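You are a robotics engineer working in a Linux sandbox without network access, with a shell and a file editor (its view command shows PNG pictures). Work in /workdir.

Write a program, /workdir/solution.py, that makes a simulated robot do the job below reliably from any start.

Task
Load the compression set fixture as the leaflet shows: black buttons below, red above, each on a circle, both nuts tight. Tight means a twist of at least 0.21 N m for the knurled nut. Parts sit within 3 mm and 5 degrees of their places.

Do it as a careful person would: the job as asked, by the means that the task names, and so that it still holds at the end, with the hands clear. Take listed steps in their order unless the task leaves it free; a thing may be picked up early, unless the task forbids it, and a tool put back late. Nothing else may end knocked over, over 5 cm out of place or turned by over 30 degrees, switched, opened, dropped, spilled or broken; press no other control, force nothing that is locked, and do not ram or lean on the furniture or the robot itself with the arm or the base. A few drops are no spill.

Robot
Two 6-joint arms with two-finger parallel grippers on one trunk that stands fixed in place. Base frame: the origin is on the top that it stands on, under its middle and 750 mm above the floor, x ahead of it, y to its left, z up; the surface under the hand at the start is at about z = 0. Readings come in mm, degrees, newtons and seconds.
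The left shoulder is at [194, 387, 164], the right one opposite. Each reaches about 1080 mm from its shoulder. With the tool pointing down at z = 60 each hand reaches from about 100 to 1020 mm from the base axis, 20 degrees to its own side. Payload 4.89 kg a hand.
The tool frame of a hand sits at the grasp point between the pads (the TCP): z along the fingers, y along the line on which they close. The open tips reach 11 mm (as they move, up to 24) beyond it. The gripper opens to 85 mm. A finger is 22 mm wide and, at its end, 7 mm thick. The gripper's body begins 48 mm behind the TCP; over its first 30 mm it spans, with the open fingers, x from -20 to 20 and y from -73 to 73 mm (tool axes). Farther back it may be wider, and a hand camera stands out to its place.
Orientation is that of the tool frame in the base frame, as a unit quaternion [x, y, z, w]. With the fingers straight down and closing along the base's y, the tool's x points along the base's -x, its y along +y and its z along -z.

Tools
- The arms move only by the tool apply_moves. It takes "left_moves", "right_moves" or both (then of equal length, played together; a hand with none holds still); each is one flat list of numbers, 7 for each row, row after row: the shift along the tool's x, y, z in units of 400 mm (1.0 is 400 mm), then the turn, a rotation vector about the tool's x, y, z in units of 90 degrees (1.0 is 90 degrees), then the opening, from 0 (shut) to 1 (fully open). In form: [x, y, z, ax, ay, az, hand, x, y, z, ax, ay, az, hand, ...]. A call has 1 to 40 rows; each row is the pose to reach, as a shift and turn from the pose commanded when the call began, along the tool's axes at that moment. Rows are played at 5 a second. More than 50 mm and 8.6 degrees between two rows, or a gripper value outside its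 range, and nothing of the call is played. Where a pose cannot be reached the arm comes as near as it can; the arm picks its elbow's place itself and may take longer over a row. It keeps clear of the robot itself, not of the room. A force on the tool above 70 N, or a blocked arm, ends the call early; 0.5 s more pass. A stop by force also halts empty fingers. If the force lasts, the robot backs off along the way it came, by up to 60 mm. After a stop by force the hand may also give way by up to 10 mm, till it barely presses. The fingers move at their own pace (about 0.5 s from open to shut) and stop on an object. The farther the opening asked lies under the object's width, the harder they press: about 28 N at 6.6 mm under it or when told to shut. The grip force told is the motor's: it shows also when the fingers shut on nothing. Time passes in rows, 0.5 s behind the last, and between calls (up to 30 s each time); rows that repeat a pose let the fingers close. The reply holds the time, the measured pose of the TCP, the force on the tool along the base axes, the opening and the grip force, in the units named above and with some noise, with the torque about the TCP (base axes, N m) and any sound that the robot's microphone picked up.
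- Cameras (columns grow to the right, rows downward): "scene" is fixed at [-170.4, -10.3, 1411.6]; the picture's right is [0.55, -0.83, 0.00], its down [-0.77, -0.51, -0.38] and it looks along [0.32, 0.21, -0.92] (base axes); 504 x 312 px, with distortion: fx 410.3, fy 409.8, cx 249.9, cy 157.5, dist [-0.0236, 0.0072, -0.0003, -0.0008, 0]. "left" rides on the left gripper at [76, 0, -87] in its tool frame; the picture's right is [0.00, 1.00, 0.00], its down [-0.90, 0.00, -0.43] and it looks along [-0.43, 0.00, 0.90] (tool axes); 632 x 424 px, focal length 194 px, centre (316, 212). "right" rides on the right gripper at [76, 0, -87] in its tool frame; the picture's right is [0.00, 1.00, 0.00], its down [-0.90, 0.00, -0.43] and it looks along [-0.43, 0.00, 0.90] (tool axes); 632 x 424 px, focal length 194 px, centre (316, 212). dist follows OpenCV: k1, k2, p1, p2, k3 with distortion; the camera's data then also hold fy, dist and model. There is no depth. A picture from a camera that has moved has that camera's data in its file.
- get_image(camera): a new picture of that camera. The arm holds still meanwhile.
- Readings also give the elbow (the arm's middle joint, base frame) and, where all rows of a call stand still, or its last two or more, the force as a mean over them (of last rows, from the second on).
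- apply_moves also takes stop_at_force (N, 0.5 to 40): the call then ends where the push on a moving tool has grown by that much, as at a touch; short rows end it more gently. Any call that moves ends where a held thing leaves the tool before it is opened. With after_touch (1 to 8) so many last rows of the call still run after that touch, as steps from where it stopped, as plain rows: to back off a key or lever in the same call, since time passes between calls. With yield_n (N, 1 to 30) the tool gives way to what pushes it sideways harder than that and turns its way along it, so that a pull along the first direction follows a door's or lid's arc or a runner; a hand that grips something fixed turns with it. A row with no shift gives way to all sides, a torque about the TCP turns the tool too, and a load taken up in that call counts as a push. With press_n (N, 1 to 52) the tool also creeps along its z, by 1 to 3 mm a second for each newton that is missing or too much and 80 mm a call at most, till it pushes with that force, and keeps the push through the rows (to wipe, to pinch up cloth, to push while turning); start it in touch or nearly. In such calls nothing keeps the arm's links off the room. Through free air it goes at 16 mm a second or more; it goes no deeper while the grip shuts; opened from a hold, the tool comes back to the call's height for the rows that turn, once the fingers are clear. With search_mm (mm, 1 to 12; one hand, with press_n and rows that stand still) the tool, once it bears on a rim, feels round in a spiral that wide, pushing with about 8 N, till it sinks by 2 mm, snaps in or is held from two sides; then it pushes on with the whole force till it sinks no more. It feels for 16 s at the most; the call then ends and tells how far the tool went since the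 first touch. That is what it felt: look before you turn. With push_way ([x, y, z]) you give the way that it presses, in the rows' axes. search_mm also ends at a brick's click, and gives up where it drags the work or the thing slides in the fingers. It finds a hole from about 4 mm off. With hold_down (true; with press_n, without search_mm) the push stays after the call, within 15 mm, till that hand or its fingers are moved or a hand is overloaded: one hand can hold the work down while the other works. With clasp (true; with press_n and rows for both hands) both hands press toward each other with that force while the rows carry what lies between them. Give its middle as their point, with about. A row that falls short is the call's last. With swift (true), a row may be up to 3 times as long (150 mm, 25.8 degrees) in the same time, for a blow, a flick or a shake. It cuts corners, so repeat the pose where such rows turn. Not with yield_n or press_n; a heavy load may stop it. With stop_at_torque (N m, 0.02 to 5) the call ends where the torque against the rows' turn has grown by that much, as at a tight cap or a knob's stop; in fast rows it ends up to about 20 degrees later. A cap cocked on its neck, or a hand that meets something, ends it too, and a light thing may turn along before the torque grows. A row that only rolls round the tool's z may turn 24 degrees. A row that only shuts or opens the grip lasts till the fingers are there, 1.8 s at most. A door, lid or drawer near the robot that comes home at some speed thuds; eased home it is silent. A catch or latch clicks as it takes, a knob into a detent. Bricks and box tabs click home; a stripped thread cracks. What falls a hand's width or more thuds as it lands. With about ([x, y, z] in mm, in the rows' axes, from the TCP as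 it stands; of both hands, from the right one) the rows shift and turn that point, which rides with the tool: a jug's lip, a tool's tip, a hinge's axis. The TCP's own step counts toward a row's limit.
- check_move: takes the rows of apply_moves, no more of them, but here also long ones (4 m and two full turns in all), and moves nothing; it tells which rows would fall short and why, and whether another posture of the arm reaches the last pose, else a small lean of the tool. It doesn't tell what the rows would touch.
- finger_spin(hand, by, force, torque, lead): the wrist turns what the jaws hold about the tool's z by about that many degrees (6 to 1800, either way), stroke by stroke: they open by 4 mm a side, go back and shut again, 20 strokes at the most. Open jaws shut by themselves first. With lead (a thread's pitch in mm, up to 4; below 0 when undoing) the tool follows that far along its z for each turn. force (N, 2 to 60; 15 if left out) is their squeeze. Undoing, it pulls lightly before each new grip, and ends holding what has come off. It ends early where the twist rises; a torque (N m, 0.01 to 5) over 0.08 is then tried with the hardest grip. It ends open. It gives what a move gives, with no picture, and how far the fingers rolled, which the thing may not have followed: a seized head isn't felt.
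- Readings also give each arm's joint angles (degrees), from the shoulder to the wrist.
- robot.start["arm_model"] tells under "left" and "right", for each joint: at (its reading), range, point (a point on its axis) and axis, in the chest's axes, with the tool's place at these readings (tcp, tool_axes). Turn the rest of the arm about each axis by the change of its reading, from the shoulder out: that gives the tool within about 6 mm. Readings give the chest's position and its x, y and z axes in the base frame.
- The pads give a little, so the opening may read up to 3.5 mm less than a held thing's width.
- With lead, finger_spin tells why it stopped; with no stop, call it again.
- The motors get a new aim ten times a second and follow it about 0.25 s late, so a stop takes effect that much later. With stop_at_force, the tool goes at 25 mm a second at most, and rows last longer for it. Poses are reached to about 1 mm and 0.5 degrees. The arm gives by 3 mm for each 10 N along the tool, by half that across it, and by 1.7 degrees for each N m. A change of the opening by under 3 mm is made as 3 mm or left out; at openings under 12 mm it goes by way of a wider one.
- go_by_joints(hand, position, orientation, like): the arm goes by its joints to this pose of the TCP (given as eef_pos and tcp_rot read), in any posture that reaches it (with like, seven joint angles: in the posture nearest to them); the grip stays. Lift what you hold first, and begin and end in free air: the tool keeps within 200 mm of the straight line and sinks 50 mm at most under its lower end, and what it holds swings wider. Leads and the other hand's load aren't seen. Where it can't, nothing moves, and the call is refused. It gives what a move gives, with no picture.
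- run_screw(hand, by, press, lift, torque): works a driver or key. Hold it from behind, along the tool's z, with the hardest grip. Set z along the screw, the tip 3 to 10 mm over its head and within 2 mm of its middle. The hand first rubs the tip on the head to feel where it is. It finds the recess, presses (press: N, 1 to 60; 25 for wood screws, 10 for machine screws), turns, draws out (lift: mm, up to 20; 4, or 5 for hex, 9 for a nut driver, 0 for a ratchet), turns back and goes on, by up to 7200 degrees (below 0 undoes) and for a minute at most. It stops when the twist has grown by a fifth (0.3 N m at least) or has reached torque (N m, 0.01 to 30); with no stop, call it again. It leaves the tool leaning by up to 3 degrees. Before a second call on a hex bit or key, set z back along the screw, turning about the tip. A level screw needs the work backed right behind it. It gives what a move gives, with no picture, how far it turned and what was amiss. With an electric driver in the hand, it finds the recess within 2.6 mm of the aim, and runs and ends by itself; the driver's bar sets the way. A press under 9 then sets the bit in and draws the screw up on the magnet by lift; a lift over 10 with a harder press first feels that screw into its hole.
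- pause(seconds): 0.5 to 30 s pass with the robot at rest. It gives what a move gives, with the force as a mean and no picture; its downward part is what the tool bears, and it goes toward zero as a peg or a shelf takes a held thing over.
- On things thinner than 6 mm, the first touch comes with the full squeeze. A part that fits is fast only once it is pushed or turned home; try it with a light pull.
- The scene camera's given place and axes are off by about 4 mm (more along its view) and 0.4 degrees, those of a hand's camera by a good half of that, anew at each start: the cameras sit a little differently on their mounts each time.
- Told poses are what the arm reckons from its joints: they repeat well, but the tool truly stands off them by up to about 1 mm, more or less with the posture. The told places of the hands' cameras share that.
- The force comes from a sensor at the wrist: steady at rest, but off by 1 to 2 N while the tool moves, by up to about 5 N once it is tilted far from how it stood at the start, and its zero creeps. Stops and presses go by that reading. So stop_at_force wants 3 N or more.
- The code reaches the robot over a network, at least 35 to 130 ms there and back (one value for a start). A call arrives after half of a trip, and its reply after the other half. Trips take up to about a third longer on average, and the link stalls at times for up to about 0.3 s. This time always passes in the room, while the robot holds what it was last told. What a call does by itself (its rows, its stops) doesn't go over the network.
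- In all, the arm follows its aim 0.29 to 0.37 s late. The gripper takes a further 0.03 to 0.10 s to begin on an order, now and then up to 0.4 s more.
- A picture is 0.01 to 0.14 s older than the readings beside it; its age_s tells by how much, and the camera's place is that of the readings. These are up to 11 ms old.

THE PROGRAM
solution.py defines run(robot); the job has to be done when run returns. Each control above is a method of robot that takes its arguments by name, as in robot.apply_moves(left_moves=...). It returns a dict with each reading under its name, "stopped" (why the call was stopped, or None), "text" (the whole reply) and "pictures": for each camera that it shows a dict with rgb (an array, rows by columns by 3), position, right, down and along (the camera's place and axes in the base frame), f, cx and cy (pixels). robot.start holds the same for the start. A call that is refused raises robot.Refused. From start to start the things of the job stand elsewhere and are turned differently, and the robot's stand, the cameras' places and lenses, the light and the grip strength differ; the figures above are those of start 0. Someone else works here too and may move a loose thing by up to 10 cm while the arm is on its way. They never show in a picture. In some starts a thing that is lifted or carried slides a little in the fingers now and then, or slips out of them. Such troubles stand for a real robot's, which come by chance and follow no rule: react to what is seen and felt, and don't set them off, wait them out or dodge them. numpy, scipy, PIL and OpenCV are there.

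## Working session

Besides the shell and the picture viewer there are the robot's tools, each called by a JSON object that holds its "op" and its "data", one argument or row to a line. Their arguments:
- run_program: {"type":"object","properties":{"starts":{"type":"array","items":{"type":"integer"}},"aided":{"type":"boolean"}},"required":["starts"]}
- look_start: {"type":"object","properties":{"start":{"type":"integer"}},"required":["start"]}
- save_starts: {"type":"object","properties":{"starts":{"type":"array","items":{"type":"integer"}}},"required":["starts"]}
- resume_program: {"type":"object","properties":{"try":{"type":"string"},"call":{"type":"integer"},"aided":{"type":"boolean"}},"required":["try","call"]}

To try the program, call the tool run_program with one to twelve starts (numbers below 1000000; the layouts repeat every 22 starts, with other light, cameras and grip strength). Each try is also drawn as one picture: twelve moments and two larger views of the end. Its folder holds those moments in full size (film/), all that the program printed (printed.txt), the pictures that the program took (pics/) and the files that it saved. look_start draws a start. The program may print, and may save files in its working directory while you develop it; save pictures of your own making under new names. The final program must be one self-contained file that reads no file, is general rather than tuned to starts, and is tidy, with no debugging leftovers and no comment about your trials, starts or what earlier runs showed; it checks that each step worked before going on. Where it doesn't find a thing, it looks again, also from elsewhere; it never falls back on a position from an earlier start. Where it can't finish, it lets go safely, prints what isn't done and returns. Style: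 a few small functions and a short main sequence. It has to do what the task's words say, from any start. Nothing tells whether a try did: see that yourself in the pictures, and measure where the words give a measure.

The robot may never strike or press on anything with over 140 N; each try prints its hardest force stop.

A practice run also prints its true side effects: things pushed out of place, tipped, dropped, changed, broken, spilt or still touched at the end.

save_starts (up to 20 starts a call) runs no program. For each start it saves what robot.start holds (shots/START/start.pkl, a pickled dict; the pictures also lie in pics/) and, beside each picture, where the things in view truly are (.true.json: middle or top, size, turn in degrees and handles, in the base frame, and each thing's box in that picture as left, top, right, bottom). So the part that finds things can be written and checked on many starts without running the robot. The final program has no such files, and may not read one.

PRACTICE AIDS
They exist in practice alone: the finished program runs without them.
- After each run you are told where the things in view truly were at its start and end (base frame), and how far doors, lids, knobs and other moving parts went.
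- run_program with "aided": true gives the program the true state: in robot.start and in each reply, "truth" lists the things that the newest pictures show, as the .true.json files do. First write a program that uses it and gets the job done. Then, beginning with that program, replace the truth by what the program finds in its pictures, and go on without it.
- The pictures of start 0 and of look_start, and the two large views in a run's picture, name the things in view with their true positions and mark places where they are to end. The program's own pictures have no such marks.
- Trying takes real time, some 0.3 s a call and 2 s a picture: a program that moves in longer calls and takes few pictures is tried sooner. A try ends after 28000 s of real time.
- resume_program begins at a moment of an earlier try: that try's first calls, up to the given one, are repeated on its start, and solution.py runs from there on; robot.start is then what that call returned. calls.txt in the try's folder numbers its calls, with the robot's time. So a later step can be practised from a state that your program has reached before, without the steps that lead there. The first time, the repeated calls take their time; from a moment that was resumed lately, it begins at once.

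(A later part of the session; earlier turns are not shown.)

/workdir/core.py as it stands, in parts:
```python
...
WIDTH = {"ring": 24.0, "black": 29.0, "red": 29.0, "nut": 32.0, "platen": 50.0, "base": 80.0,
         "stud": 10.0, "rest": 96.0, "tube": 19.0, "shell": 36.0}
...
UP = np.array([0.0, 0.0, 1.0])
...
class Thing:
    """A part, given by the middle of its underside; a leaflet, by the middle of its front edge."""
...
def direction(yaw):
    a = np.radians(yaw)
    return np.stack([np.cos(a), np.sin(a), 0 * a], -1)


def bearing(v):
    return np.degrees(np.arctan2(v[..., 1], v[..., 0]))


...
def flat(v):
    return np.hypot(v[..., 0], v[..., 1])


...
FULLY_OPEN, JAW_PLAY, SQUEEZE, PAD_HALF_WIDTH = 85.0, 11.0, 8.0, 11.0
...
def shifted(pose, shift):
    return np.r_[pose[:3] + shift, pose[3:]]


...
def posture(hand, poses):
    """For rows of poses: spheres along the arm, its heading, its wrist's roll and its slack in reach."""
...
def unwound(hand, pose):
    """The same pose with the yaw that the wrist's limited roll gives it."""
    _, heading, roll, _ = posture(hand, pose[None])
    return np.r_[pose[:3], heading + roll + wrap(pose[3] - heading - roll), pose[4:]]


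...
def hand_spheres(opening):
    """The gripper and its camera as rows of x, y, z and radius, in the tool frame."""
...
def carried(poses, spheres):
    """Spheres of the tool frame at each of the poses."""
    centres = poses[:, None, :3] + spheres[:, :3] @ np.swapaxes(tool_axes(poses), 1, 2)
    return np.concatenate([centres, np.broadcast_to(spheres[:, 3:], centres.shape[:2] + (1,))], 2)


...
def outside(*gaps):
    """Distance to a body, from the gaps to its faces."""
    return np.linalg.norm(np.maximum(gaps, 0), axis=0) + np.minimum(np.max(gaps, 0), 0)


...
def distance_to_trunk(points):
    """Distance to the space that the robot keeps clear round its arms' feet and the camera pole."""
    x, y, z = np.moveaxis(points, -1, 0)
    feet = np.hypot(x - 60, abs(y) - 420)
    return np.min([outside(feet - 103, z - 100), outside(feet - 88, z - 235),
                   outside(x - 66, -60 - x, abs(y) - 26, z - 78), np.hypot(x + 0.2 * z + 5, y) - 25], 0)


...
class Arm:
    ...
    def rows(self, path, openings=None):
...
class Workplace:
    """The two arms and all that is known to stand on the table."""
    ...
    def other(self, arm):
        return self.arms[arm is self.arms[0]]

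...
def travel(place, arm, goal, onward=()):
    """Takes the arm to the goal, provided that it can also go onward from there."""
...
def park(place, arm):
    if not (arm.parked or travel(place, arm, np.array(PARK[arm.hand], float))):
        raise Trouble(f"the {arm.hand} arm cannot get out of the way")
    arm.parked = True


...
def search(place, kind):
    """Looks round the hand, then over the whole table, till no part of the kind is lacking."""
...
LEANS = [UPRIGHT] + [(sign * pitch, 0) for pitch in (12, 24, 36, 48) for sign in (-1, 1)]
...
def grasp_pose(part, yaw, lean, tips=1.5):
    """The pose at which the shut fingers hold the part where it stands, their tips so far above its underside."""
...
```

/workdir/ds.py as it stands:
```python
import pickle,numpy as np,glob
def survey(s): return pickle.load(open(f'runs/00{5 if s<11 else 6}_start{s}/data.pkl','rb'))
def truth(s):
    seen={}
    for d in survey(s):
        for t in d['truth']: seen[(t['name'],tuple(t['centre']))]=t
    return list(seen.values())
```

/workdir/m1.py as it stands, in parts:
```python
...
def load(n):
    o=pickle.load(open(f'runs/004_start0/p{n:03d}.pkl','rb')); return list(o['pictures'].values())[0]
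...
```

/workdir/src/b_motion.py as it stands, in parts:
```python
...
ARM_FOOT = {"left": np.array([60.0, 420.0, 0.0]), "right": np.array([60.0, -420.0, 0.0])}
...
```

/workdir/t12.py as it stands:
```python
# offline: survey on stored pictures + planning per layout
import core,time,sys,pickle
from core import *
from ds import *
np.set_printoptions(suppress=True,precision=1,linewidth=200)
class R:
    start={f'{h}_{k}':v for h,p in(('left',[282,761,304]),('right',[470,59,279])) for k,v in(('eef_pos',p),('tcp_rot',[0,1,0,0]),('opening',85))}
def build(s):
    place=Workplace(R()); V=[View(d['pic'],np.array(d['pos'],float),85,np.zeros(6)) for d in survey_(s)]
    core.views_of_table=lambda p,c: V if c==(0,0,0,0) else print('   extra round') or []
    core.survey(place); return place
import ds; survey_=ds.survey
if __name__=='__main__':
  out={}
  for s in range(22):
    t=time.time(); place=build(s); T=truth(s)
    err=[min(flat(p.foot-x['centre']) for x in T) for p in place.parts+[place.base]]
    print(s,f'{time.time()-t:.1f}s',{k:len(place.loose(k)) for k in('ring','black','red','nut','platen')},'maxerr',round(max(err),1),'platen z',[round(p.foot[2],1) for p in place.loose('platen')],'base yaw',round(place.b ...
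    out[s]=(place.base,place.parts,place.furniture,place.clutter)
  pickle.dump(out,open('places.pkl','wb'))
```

```bash
cd /workdir && sed -i "s/('opening',85))/('opening',85),('ft_torque',[0,0,0]))/" t12.py; (python3 t12.py > t12.txt; python3 t13.py 0 1 3 4 5 6 7 8 9 > a.txt & python3 t13.py 11 12 13 15 17 18 19 20 21 > b.txt; wait; cat t12.txt a.txt b.txt)
```

```text
0 4.7s {'ring': 4, 'black': 3, 'red': 3, 'nut': 2, 'platen': 2} maxerr 133.6 platen z [np.float64(14.0), np.float64(14.0)] base yaw 90
1 4.3s {'ring': 4, 'black': 3, 'red': 3, 'nut': 2, 'platen': 2} maxerr 135.4 platen z [np.float64(14.0), np.float64(14.0)] base yaw -71
2 4.7s {'ring': 4, 'black': 3, 'red': 3, 'nut': 2, 'platen': 2} maxerr 133.4 platen z [np.float64(14.0), np.float64(14.0)] base yaw -90
3 4.3s {'ring': 4, 'black': 3, 'red': 3, 'nut': 2, 'platen': 2} maxerr 131.1 platen z [np.float64(14.0), np.float64(14.0)] base yaw -90
4 4.7s {'ring': 5, 'black': 3, 'red': 3, 'nut': 2, 'platen': 2} maxerr 139.3 platen z [np.float64(14.0), np.float64(14.0)] base yaw -90
5 4.2s {'ring': 4, 'black': 3, 'red': 3, 'nut': 2, 'platen': 2} maxerr 130.0 platen z [np.float64(14.0), np.float64(14.0)] base yaw -91
6 4.4s {'ring': 4, 'black': 3, 'red': 3, 'nut': 2, 'platen': 2} maxerr 133.8 platen z [np.float64(14.0), np.float64(14.0)] base yaw -35
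7 4.3s {'ring': 4, 'black': 3, 'red': 3, 'nut': 2, 'platen': 2} maxerr 131.5 platen z [np.float64(14.0), np.float64(14.0)] base yaw -155
8 4.2s {'ring': 4, 'black': 3, 'red': 3, 'nut': 2, 'platen': 2} maxerr 140.7 platen z [np.float64(14.0), np.float64(14.0)] base yaw -167
9 4.3s {'ring': 4, 'black': 3, 'red': 3, 'nut': 2, 'platen': 2} maxerr 136.8 platen z [np.float64(14.0), np.float64(14.0)] base yaw 93
10 4.3s {'ring': 4, 'black': 3, 'red': 3, 'nut': 2, 'platen': 2} maxerr 132.6 platen z [np.float64(14.0), np.float64(14.0)] base yaw 90
11 4.4s {'ring': 4, 'black': 3, 'red': 3, 'nut': 2, 'platen': 2} maxerr 134.6 platen z [np.float64(14.0), np.float64(14.0)] base yaw 11
12 4.3s {'ring': 4, 'black': 3, 'red': 3, 'nut': 2, 'platen': 2} maxerr 134.5 platen z [np.float64(14.0), np.float64(14.0)] base yaw -92
13 4.2s {'ring': 4, 'black': 3, 'red': 3, 'nut': 2, 'platen': 2} maxerr 137.0 platen z [np.float64(14.0), np.float64(14.0)] base yaw 105
14 4.7s {'ring': 4, 'black': 3, 'red': 3, 'nut': 2, 'platen': 2} maxerr 134.9 platen z [np.float64(14.0), np.float64(14.0)] base yaw 90
15 4.3s {'ring': 4, 'black': 3, 'red': 3, 'nut': 2, 'platen': 2} maxerr 134.8 platen z [np.float64(14.0), np.float64(14.0)] base yaw 96
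16 4.3s {'ring': 4, 'black': 3, 'red': 3, 'nut': 2, 'platen': 2} maxerr 138.5 platen z [np.float64(14.0), np.float64(14.0)] base yaw -90
17 4.5s {'ring': 3, 'black': 3, 'red': 3, 'nut': 2, 'platen': 2} maxerr 138.3 platen z [np.float64(14.0), np.float64(14.0)] base yaw 84
18 4.3s {'ring': 3, 'black': 3, 'red': 3, 'nut': 2, 'platen': 2} maxerr 134.8 platen z [np.float64(14.0), np.float64(14.0)] base yaw 90
19 4.7s {'ring': 4, 'black': 3, 'red': 3, 'nut': 2, 'platen': 2} maxerr 138.9 platen z [np.float64(14.0), np.float64(14.0)] base yaw 90
20 4.5s {'ring': 4, 'black': 3, 'red': 3, 'nut': 2, 'platen': 2} maxerr 137.9 platen z [np.float64(14.0), np.float64(14.0)] base yaw -90
21 4.4s {'ring': 4, 'black': 3, 'red': 3, 'nut': 3, 'platen': 2} maxerr 266.0 platen z [np.float64(14.0), np.float64(14.0)] base yaw -90
0 l:1 r:1 r:0 r:1 r:2 l:1 l:0 r:1 r:0 r:1 r:1 r-12:4 l:4 r:5 [(4, 'l0', 150), (4, 'r0', 150)] 18s
1 r-12:8 r:1 r-12:8 r:2 r:2 l24:13 r-12:8 r-12:4 r:6 r:2 r:1 l24:12 l-36:33 l:10 [(24, 'l-36', 60), (4, 'r0', 150)] 15s
3 r:1 r:1 r:0 r:3 r:5 l:3 r:1 r:1 r:0 l:1 l-36:23 l:2 r:6 l36:23 [(5, 'r0', 150), (4, 'l0', 150)] 16s
4 r:1 r:1 r:0 r:0 r-12:10 l12:6 r:1 l:1 r:1 r:2 r-12:4 l:5 r:5 r:4 [(5, 'r0', 150), (4, 'l0', 150)] 17s
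5 l:1 l:1 r:0 r:1 r:1 l:1 l:2 r:4 r:1 r:1 r:1 l:4 l:4 l:4 [(4, 'l0', 150), (4, 'l0', 150)] 16s
6 r:1 l:1 r:1 r:1 l:0 l:1 r:1 l:1 r:1 r:1 r:2 l:2 r:5 l:4 [(5, 'r0', 150), (4, 'l0', 150)] 15s
7 l:1 r:1 l:0 r:1 r:1 l12:5 l:0 r:1 l:0 r:1 red:NONE l12:7 l:4 r:5 [(4, 'l0', 150), (5, 'r0', 150)] 16s
8 r:1 r:1 r:0 r:0 r:1 r:2 r:1 r:1 r:0 r:0 r-12:4 platen:NONE r:4 l:6 [(4, 'l0', 150), (4, 'r0', 150)] 17s
9 l:1 r:1 r:0 r:0 r:1 l:1 l:1 r:1 r:0 r:1 r:1 r-12:4 l:4 r-12:9 [(4, 'l0', 150), (4, 'l0', 150)] 16s
11 r:1 l:1 r:0 r:0 r:1 l:5 r:1 r-12:5 r:0 r:0 r:0 l:4 r:5 r:5 [(5, 'r0', 150), (4, 'l0', 150)] 16s
12 l:1 l:1 r:0 r:0 r:1 l:1 r:1 r:1 l:0 r:0 r:4 l12:4 r:4 r:5 [(4, 'l0', 150), (4, 'l0', 150)] 16s
13 r:1 r:3 r:1 r:1 r:4 l:5 r:1 l12:4 r:1 r:1 r:1 l12:5 l:4 l:10 [(4, 'l0', 150), (9, 'l-12', 105)] 15s
15 l:1 r:1 l:0 r:0 r:1 l:1 l:0 r:1 l:0 r:0 r-12:5 l:2 l:4 l:8 [(4, 'l0', 150), (4, 'r0', 150)] 15s
17 r:1 l:2 r:0 r:0 r:1 l:2 r:1 ring:NONE r:0 r:0 r:0 l:2 l:4 r-12:12 [(4, 'l0', 150), (5, 'l0', 150)] 13s
18 r:1 r:4 r:0 r:0 r:0 l:3 r-12:8 ring:NONE r:0 r:0 r:1 l:5 r:4 r:7 [(4, 'l0', 150), (5, 'r0', 150)] 13s
19 r:1 r:1 r:0 r:0 r-12:7 l:4 r:1 ring:NONE r:0 r:0 r:0 l:4 r:4 l:8 [(4, 'l0', 150), (5, 'r0', 150)] 15s
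20 r:1 r:1 r:0 r:0 r:0 l:3 r-12:5 r-12:8 r:1 r:1 l:1 l:5 l:7 r-12:11 [(5, 'r0', 150), (4, 'l0', 150)] 15s
21 r:1 l:0 r:0 r:1 r:3 l:1 r:1 r:1 r:0 r:0 r:0 l:1 r:4 r-12:11 [(4, 'r0', 150), (4, 'l0', 150)] 17s
```

```bash
cd /workdir; python3 - <<'E'
from t12 import *
PL=pickle.load(open('places.pkl','rb'))
for s in (0,4,21,7,8,19):
    base,parts,furn,cl=PL[s]; T=truth(s)
    for p in parts:
        e=min(flat(p.foot-x['centre']) for x in T); rl=flat(p.foot-ARM_FOOT['left'])
        if e>8 or rl<150: print(s,p.kind,p.foot,round(p.yaw),round(p.score,2),'err',round(e),'rL',round(rl),'bearing',round(bearing(p.foot-ARM_FOOT['left'])),'rR',round(flat(p.foot-ARM_FOOT['right'])))
E
```

```text
0 shell [ 239.4 -195.3    0. ] 0 0.79 err 66 rL 641 bearing -74 rR 287
0 shell [ 239.4 -262.6    0. ] 0 0.66 err 134 rL 706 bearing -75 rR 239
0 tube [ 308.2 -195.1    0. ] 0 0.51 err 66 rL 663 bearing -68 rR 335
0 tube [ 308.3 -262.1    0. ] 0 0.48 err 133 rL 726 bearing -70 rR 294
4 shell [ 235.4 -168.3    0. ] 0 1.01 err 139 rL 614 bearing -73 rR 307
4 shell [ 237.7 -100.     0. ] 0 0.88 err 71 rL 550 bearing -71 rR 366
4 black [158.9 360.6   0. ] 0 0.66 err 3 rL 115 bearing -31 rR 787
4 tube [ 306.5 -168.4    0. ] 0 0.52 err 123 rL 638 bearing -67 rR 352
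4 tube [306.6 -98.8   0. ] 0 0.68 err 70 rL 574 bearing -65 rR 405
4 ring [ 315.6 -117.     0. ] 0 0.07 err 88 rL 595 bearing -65 rR 396
21 shell [ 241.2 -196.1    0. ] 0 0.67 err 67 rL 642 bearing -74 rR 288
21 shell [ 241.  -263.4    0. ] 0 0.46 err 134 rL 707 bearing -75 rR 239
21 black [161.  310.7   0. ] 0 1.04 err 3 rL 149 bearing -47 rR 738
21 nut [193.8 445.6   0. ] 0 1.43 err 4 rL 136 bearing 11 rR 876
21 tube [ 311.  -196.3    0. ] 0 0.44 err 67 rL 665 bearing -68 rR 336
21 tube [ 310.7 -264.1    0. ] 0 0.39 err 135 rL 729 bearing -70 rR 295
21 nut [870.5 134.    0. ] 0 0.06 err 266 rL 859 bearing -19 rR 982
7 shell [ 242.8 -160.5    0. ] 0 0.48 err 132 rL 609 bearing -73 rR 317
7 tube [ 313.6 -160.1    0. ] 0 0.4 err 127 rL 633 bearing -66 rR 363
7 red [151.2 363.5   0. ] 0 0.54 err 4 rL 107 bearing -32 rR 789
7 shell [241.  -89.5   0. ] 0 0.48 err 61 rL 541 bearing -70 rR 377
7 tube [313.5 -92.7   0. ] 0 0.21 err 64 rL 572 bearing -64 rR 414
8 platen [202.1 421.8  14. ] -82 1.0 err 3 rL 142 bearing 1 rR 854
8 shell [ 235.6 -200.7    0. ] 0 0.92 err 72 rL 645 bearing -74 rR 281
8 shell [ 235.4 -269.5    0. ] 0 0.83 err 141 rL 711 bearing -76 rR 231
8 tube [ 306.3 -201.1    0. ] 0 0.54 err 72 rL 668 bearing -68 rR 330
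8 tube [ 305.6 -269.6    0. ] 0 0.44 err 141 rL 732 bearing -70 rR 288
19 shell [239.2 -99.6   0. ] 0 1.42 err 71 rL 550 bearing -71 rR 367
19 shell [ 239.1 -167.9    0. ] 0 0.98 err 139 rL 615 bearing -73 rR 309
19 black [124.7 316.9   0. ] 0 0.54 err 3 rL 122 bearing -58 rR 740
19 ring [159.6 370.4   0. ] 0 0.9 err 2 rL 111 bearing -26 rR 797
19 tube [ 309.2 -168.1    0. ] 0 0.45 err 136 rL 639 bearing -67 rR 354
19 tube [309.1 -99.6   0. ] 0 0.76 err 71 rL 576 bearing -64 rR 406
```

```bash
cd /workdir && python3 - <<'E'
import ds
for s,n in((8,'platen'),(7,'button'),(19,'ring'),(4,'button')):
    print(s,[(t['centre'],t['yaw']) for t in ds.truth(s) if n in t['name']])
E
cat > exp_probe.py <<'E'

import re, pickle
def probe(arm, far, near):
    far = unwound(arm.hand, far); near = np.r_[near[:3], far[3:]]
    top = shifted(far, 120 * UP)
    try: t = arm.robot.check_move(**arm.rows(np.array([(arm.pose + top) / 2, top, far, near])))["text"]
    except arm.robot.Refused as e: return (None, str(e)[:40], None)
    m = re.search(r"\(row (\d+): ([^;]*); short by ([\d.]+)", t)
    return (int(m[1]), m[2], float(m[3])) if m else (0, '', 0.0)

def run(robot):
    place = Workplace(robot); F = ARM_FOOT["left"]; out = []
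    for arm in place.arms[::-1]:
        park(place, place.other(arm))
        travel(place, arm, unwound(arm.hand, np.array([330., 330 if arm.hand == "right" else 430, 250, 0, 0, 0])))
        for kind, b, z, yaws, rolls in (("platen", 1, 14, (-82, 98), (0, -12, 12)), ("red", -32, 0, range(0, 360, 30), (0,)), ("nut", 9, 58, range(0, 360, 30), (0,))):
            arm.opening = WIDTH[kind] + JAW_PLAY
            for yaw in yaws:
                for pitch, _ in LEANS:
                    for roll in rolls:
                        P = [grasp_pose(Thing(kind, F + r * direction(b) + z * UP), yaw, (pitch, roll)) for r in (170, 80)]
                        if posture(arm.hand, P[0][None])[3][0] < -5: continue
                        out.append((arm.hand, kind, b, z, yaw, pitch, roll, *probe(arm, *P)))
    pickle.dump(out, open("probes.pkl", "wb")); print(len(out))
E
cat core.py exp_probe.py > solution.py
```

```text
8 [([205.0, 420.0, 18.0], -82.0), ([300.0, 433.0, 18.0], -82.0)]
7 [([579.0, 130.0, 6.0], 159.0), ([199.0, 105.0, 6.0], -176.0), ([341.0, 135.0, 6.0], -167.0), ([396.0, 54.0, 6.0], -82.0), ([148.0, 361.0, 6.0], -95.0), ([291.0, 30.0, 6.0], -89.0)]
19 [([467.0, 350.0, 5.0], -166.0), ([522.0, 12.0, 5.0], -97.0), ([162.0, 371.0, 5.0], 158.0), ([128.0, 98.0, 5.0], -100.0)]
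4 [([162.0, 359.0, 6.0], -145.0), ([110.0, 179.0, 6.0], 32.0), ([295.0, 123.0, 6.0], -175.0), ([384.0, 155.0, 6.0], -104.0), ([284.0, 492.0, 6.0], 88.0), ([140.0, 11.0, 6.0], -112.0)]
```

{"op": "run_program", "data": {
  "starts": [8],
  "aided": true
}}

```text
start 8: the program ran to its end; ended at 48 s after 298 calls; force stops 0; side effects: none; picture: runs/016_start8/film.png
truly, at the start (base frame, mm): fixture base middle [138.0, 194.0, 34.0], turned 13.0 degrees; set button middle [448.0, 186.0, 6.0], turned -99.0 degrees; set button middle [235.0, 65.0, 6.0], turned -131.0 degrees; set button middle [114.0, 88.0, 6.0], turned 92.0 degrees; spacer ring middle [425.0, 261.0, 5.0], turned 73.0 degrees; spacer ring middle [147.0, 31.0, 5.0], turned 85.0 degrees; platen middle [205.0, 420.0, 18.0], turned -82.0 degrees; set button middle [311.0, 61.0, 6.0], turned 136.0 degrees; set button middle [583.0, 12.0, 6.0], turned 131.0 degrees; set button middle [224.0, -41.0, 6.0], turned -80.0 degrees; spacer ring middle [451.0, 9.0, 5.0], turned 121.0 degrees; spacer ring middle [353.0, 240.0, 5.0], turned 76.0 degrees; platen middle [300.0, 433.0, 18.0], turned -82.0 degrees; knurled nut middle [410.0, 419.0, 9.0], turned 30.0 degrees; knurled nut middle [348.0, 143.0, 9.0], turned 75.0 degrees; leaflet middle [611.0, 267.0, 133.0], turned -90.0 degrees
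truly, at the end (base frame, mm): fixture base middle [138.0, 194.0, 34.0], turned 13.0 degrees; set button middle [448.0, 186.0, 6.0], turned -99.0 degrees; set button middle [235.0, 65.0, 6.0], turned -131.0 degrees; set button middle [114.0, 88.0, 6.0], turned 92.0 degrees; spacer ring middle [425.0, 261.0, 5.0], turned 73.0 degrees; spacer ring middle [147.0, 31.0, 5.0], turned 85.0 degrees; set button middle [311.0, 61.0, 6.0], turned 136.0 degrees; set button middle [583.0, 12.0, 6.0], turned 131.0 degrees; set button middle [224.0, -41.0, 6.0], turned -80.0 degrees; spacer ring middle [451.0, 9.0, 5.0], turned 121.0 degrees; spacer ring middle [353.0, 240.0, 5.0], turned 76.0 degrees; platen middle [300.0, 433.0, 18.0], turned -82.0 degrees; knurled nut middle [410.0, 419.0, 9.0], turned 30.0 degrees; knurled nut middle [348.0, 143.0, 9.0], turned 75.0 degrees; plate rest middle [253.0, 426.0, 7.0], turned -82.0 degrees; guide pin middle [415.0, -326.0, 50.0], turned -90.0 degrees
288
```

```bash
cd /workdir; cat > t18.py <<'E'
from core import *
import pickle,collections
O=pickle.load(open('runs/016_start8/probes.pkl','rb')); F=ARM_FOOT['left']
T=collections.defaultdict(dict)
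for hand,kind,b,z,yaw,pitch,roll,row,why,short in O:
    if row==4:
        r=80+short; p=unwound(hand,grasp_pose(Thing(kind,F+r*direction(b)+z*UP),yaw,(pitch,roll)))[None]
        links,_,_,slack=posture(hand,p); h=carried(p,hand_spheres(WIDTH[kind]+JAW_PLAY)); t=np.min(distance_to_trunk(h[...,:3])-h[...,3])
        u=np.min(np.linalg.norm(h[0,:,None,:3]-links[0,None,:7,:3],axis=2)-h[0,:,None,3])-98
        s=f'{r:4.0f}({min(t,u,slack[0]):3.0f})'
    else: s=f'   row{row}  ' if row else '   all   '
    T[hand,kind,yaw,roll][pitch]=s
for k,v in T.items(): print(f'{k[0][0]} {k[1]:6} yaw{k[2]:4} roll{k[3]:3}',*[v.get(p,'    -    ') for p in (-48,-36,-24,-12,0,12,24,36,48)])
E
python3 t18.py
```

```text
r platen yaw -82 roll  0     -         -         -        row2      row3    169( -2)  163( -3)  157( -1)  155(  1)
r platen yaw -82 roll-12     -         -         -         -      155(  2)  153(  3)  152(  4)  149(  3)  146(  4)
r platen yaw -82 roll 12     -         -         -        row2      row2      row3      row3      row3    170( -1)
r platen yaw  98 roll  0  155(  1)  157( -1)  163( -3)  169( -2)    row3      row2       -         -         -    
r platen yaw  98 roll-12  170( -1)    row3      row3      row3      row2      row2       -         -         -    
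r platen yaw  98 roll 12  146(  4)  149(  3)  152(  4)  153(  3)  155(  2)     -         -         -         -    
r red    yaw   0 roll  0    row2      row3      row3    153(-34)  153(-25)  140(-23)  121(-24)  118( -8)  112(-11)
r red    yaw  30 roll  0    row3      row3      row3    162(-12)  160( -5)  157(  3)  152(  9)  143(  8)     -    
r red    yaw  60 roll  0    row3      row3      row3      row3      row3      row3    166( -4)     -         -    
r red    yaw  90 roll  0  140( 10)  145( 13)  152( 13)  162( 11)  170(  7)    row3      row2       -         -    
r red    yaw 120 roll  0  114( -8)  121( -4)  125( -1)  128(  3)  135( -4)  153(-15)    row2      row2       -    
r red    yaw 150 roll  0   90(-21)   95(-19)  100(-15)  108( -6)  133( -3)  157(-17)    row3      row2      row1  
r red    yaw 180 roll  0  112(-11)  118( -8)  121( -6)  125( -2)  136( -6)  147(-19)  166(-27)    row3      row1  
r red    yaw 210 roll  0     -      143(  8)  152(  9)  157(  3)  160( -5)  162(-12)    row3      row3      row3  
r red    yaw 240 roll  0     -         -      166( -4)    row3      row3      row3      row3      row3      row3  
r red    yaw 270 roll  0     -         -        row2      row3    170(  7)  162( 11)  152( 13)  145( 13)  139(  9)
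r red    yaw 300 roll  0     -        row2      row2      row3    163(-20)  146(-20)  125(-21)  121( -4)  114( -8)
r red    yaw 330 roll  0    row2      row2      row2      row2      row3    152(-25)  122(-29)   95(-26)   90(-21)
r nut    yaw   0 roll  0    row2      row2      row2      row2      row2      row2      row2       -         -    
r nut    yaw  30 roll  0    row2      row2      row3      row3      row2       -         -         -         -    
r nut    yaw  60 roll  0    row3      row3      row3    164(  7)    row2       -         -         -         -    
r nut    yaw  90 roll  0  155( -0)  155( -3)  157( -3)  159( -1)    row2       -         -         -         -    
r nut    yaw 120 roll  0  139(  4)  140( -0)  142( -2)  145( -2)    row2       -         -         -         -    
r nut    yaw 150 roll  0  107(-19)  110(-19)  111(-19)  126( -4)    row2      row2       -         -         -    
r nut    yaw 180 roll  0     -         -        row2      row2      row2      row2      row1      row1      row1  
r nut    yaw 210 roll  0     -         -         -         -        row2      row3      row1      row1      row1  
r nut    yaw 240 roll  0     -         -         -         -        row2    164(  8)    row1      row1      row1  
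r nut    yaw 270 roll  0     -         -         -         -        row2    159( -1)  157( -3)  156( -2)  155( -0)
r nut    yaw 300 roll  0     -         -         -         -        row2    150(  3)  142( -2)  140( -0)  139(  4)
r nut    yaw 330 roll  0     -         -         -        row2      row2    149( -9)  129(-13)  110(-19)  107(-19)
l platen yaw -82 roll-12    row1      row1      row2      row2       -         -      157( -9)  150(  4)  146(  4)
l platen yaw -82 roll  0    row1       -         -         -         -         -         -         -      157( -8)
l platen yaw  98 roll 12  146(  4)  150(  4)  157( -9)     -         -        row2      row2      row2      row2  
l platen yaw  98 roll  0  157( -8)     -         -         -         -         -         -         -        row2  
l red    yaw   0 roll  0     -         -         -         -         -         -        row3    139(-27)  114(-15)
l red    yaw  30 roll  0     -         -         -         -         -         -        row3      row3    149(-31)
l red    yaw  60 roll  0     -         -         -         -         -         -         -         -        row2  
l red    yaw  90 roll  0  140( 10)  145( -3)     -         -         -         -         -         -         -    
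l red    yaw 120 roll  0  114( -8)  119( -6)  145( -8)     -         -         -         -         -         -    
l red    yaw 150 roll  0   90(-21)   96(-18)  129( -8)     -         -         -         -         -         -    
l red    yaw 180 roll  0  114( -9)  118( -8)  142(  0)     -         -         -         -         -         -    
l red    yaw 210 roll  0    row1      row1      row1       -         -         -         -         -         -    
l red    yaw 240 roll  0    row1       -         -         -         -         -         -         -         -    
l red    yaw 270 roll  0     -         -         -         -         -         -         -      145( -3)  139(  9)
l red    yaw 300 roll  0     -         -         -         -         -         -      145( -8)  119( -6)  114( -8)
l red    yaw 330 roll  0     -         -         -         -         -         -      133(-18)  101(-20)   90(-21)
l nut    yaw   0 roll  0     -         -         -         -         -        row3    142( -8)  117( -5)   93(-20)
l nut    yaw  30 roll  0     -         -         -         -         -        row3    146(-28)  119(-18)   98(-21)
l nut    yaw  60 roll  0     -         -         -         -         -        row3      row3    153(-32)  121(-28)
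l nut    yaw  90 roll  0     -         -         -         -         -         -        row2      row2      row2  
l nut    yaw 120 roll  0  140(  5)  142(  2)  142( -8)     -         -         -         -         -         -    
l nut    yaw 150 roll  0  105(-21)  110(-19)  139( -7)    row3       -         -         -         -         -    
l nut    yaw 180 roll  0   93(-20)  117( -0)  142( -1)    row3       -         -         -         -         -    
l nut    yaw 210 roll  0  100(-19)  118( -4)  138( -6)  167(  4)     -         -         -         -         -    
l nut    yaw 240 roll  0    row2      row2      row2      row2       -         -         -         -         -    
l nut    yaw 270 roll  0    row1      row1      row2       -         -         -         -         -         -    
l nut    yaw 300 roll  0     -         -         -         -         -         -      142( -8)  142(  2)  140(  5)
l nut    yaw 330 roll  0     -         -         -         -         -        row3    141( -5)  110(-19)  105(-21)
```

```bash
cd /workdir && cat > t19.py <<'E'
from core import *
import pickle
from scipy.optimize import least_squares
np.set_printoptions(suppress=True,precision=1,linewidth=200)
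F=ARM_FOOT['left']; D=[]
for hand,kind,b,z,yaw,pitch,roll,row,why,short in pickle.load(open('runs/016_start8/probes.pkl','rb')):
    if row==4 and hand=='right' and 'other' in why and roll==0: D.append((unwound(hand,grasp_pose(Thing(kind,F+(80+short)*direction(b)+z*UP),yaw,(pitch,roll))),WIDTH[kind]+JAW_PLAY))
n1=len(D)
for o in pickle.load(open('runs/013_start1/probes.pkl','rb')):
    if o['hand']=='right' and o['row']==3 and 'other' in o['why'] and bearing(o['far'][:3]-F)<0 and o['far'][2]<140:
        d=o['near']-o['far']; D.append((o['near']-d*o['short']/np.linalg.norm(d[:3]),85.))
H=np.array([carried(p[None],hand_spheres(w))[0] for p,w in D]); print(H.shape,n1)
grp=np.array(([0]*12+[1,2,3,4])*2+[5,5,5,6,7])
def t(x):
    feet=flat(H[...,:3]-F); z=H[...,2]
    return np.min(np.minimum(outside(feet-x[0],z-100),outside(feet-x[1],z-235))-H[...,3]-np.r_[0,x[2:]][grp],1)
for x0 in ([85,75,15,15,15,10,15,0,0],[85,80,25,25,25,0,10,0,-10],[83,83,5,5,25,0,10,0,-10]):
    r=least_squares(t,np.array(x0,float),loss='soft_l1',f_scale=3); e=t(r.x); print(r.x,'std',e.std().round(1),np.percentile(e,[0,5,25,75,95,100]),np.percentile(e[:n1],[0,5,25,75,95,100]))
for x in ([103,88,0,0,0,0,0,0,0],[85,70,20,20,20,20,20,0,0],[85,75,20,20,20,20,20,0,0],[85,85,15,15,15,10,10,0,0]):
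    e=t(np.array(x,float)); print(x,'std',e.std().round(1),np.percentile(e,[0,5,25,75,95,100]),np.percentile(e[:n1],[0,5,25,75,95,100]))
E
python3 t19.py
```

```text
(200, 37, 4) 26
[  86.9   81.8  -38.1 -188.8   -3.2   19.   -17.4    9.1  -51.1] std 7.6 [-21.4 -14.3  -4.    3.8  13.1  17.8] [-18.6  -3.1  -2.3  14.1  16.9  17.8]
[ 89.4  67.8  13.4  12.3  -8.6 -32.3   3.3  -0.  -10.6] std 7.4 [-26.2 -11.9  -3.4   3.5  12.9  17.8] [-18.1 -12.5  -1.7   5.9  16.2  17.3]
[ 87.6  67.3  13.6  12.5 -60.8  20.5   1.2  23.  -54.8] std 7.7 [-23.9 -12.4  -3.4   3.8  13.2  20.5] [-18.1 -10.6  -3.2   8.2  17.4  17.9]
[103, 88, 0, 0, 0, 0, 0, 0, 0] std 10.9 [-43.4 -38.4 -23.6  -8.9  -1.3   8.5] [-33.6 -28.1 -23.5  -6.    6.4   8.5]
[85, 70, 20, 20, 20, 20, 20, 0, 0] std 7.8 [-39.  -26.3 -15.5  -7.    0.    8.8] [-28.7 -26.6 -10.4  -3.5   6.5   8.8]
[85, 75, 20, 20, 20, 20, 20, 0, 0] std 8.0 [-42.  -30.8 -20.1 -10.2  -5.    3.8] [-33.7 -27.8 -15.   -7.    1.5   3.8]
[85, 85, 15, 15, 15, 10, 10, 0, 0] std 8.4 [-42.  -35.2 -24.3 -16.   -5.   -3. ] [-33.7 -29.4 -21.9  -6.5  -3.6  -3.5]
```

```bash
cd /workdir; ls; wc -l src/*.py; cat build.sh
```

```text
a.txt
b.txt
build.sh
core.py
ds.py
exp_head.py
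exp_nut.py
exp_probe.py
lay.py
lib0.py
m1.py
mont.py
pics
places.pkl
rp.py
runs
shots
sm.py
solution.py
src
src_old1
src_old2
start0
t1.py
t10.py
t11.py
t12.py
t12.txt
t13.py
t14.py
t15.py
t16.py
t17.py
t18.py
t19.py
t2.py
t3.py
t4.py
t5.py
t6.py
t7.py
t8.py
t9.py
v
  335 src/a_vision.py
  128 src/b_motion.py
   90 src/c_arm.py
  593 src/d_job.py
   72 src/z_dev.py
 1218 total
#!/bin/sh
# ./build.sh dev  -> with logging harness;  ./build.sh -> final
cd /workdir; cat src/a_vision.py src/b_motion.py src/c_arm.py src/d_job.py > core.py
cp core.py solution.py; [ "$1" = dev ] && cat src/z_dev.py >> solution.py
python3 -c "import solution" && wc -l solution.py
```

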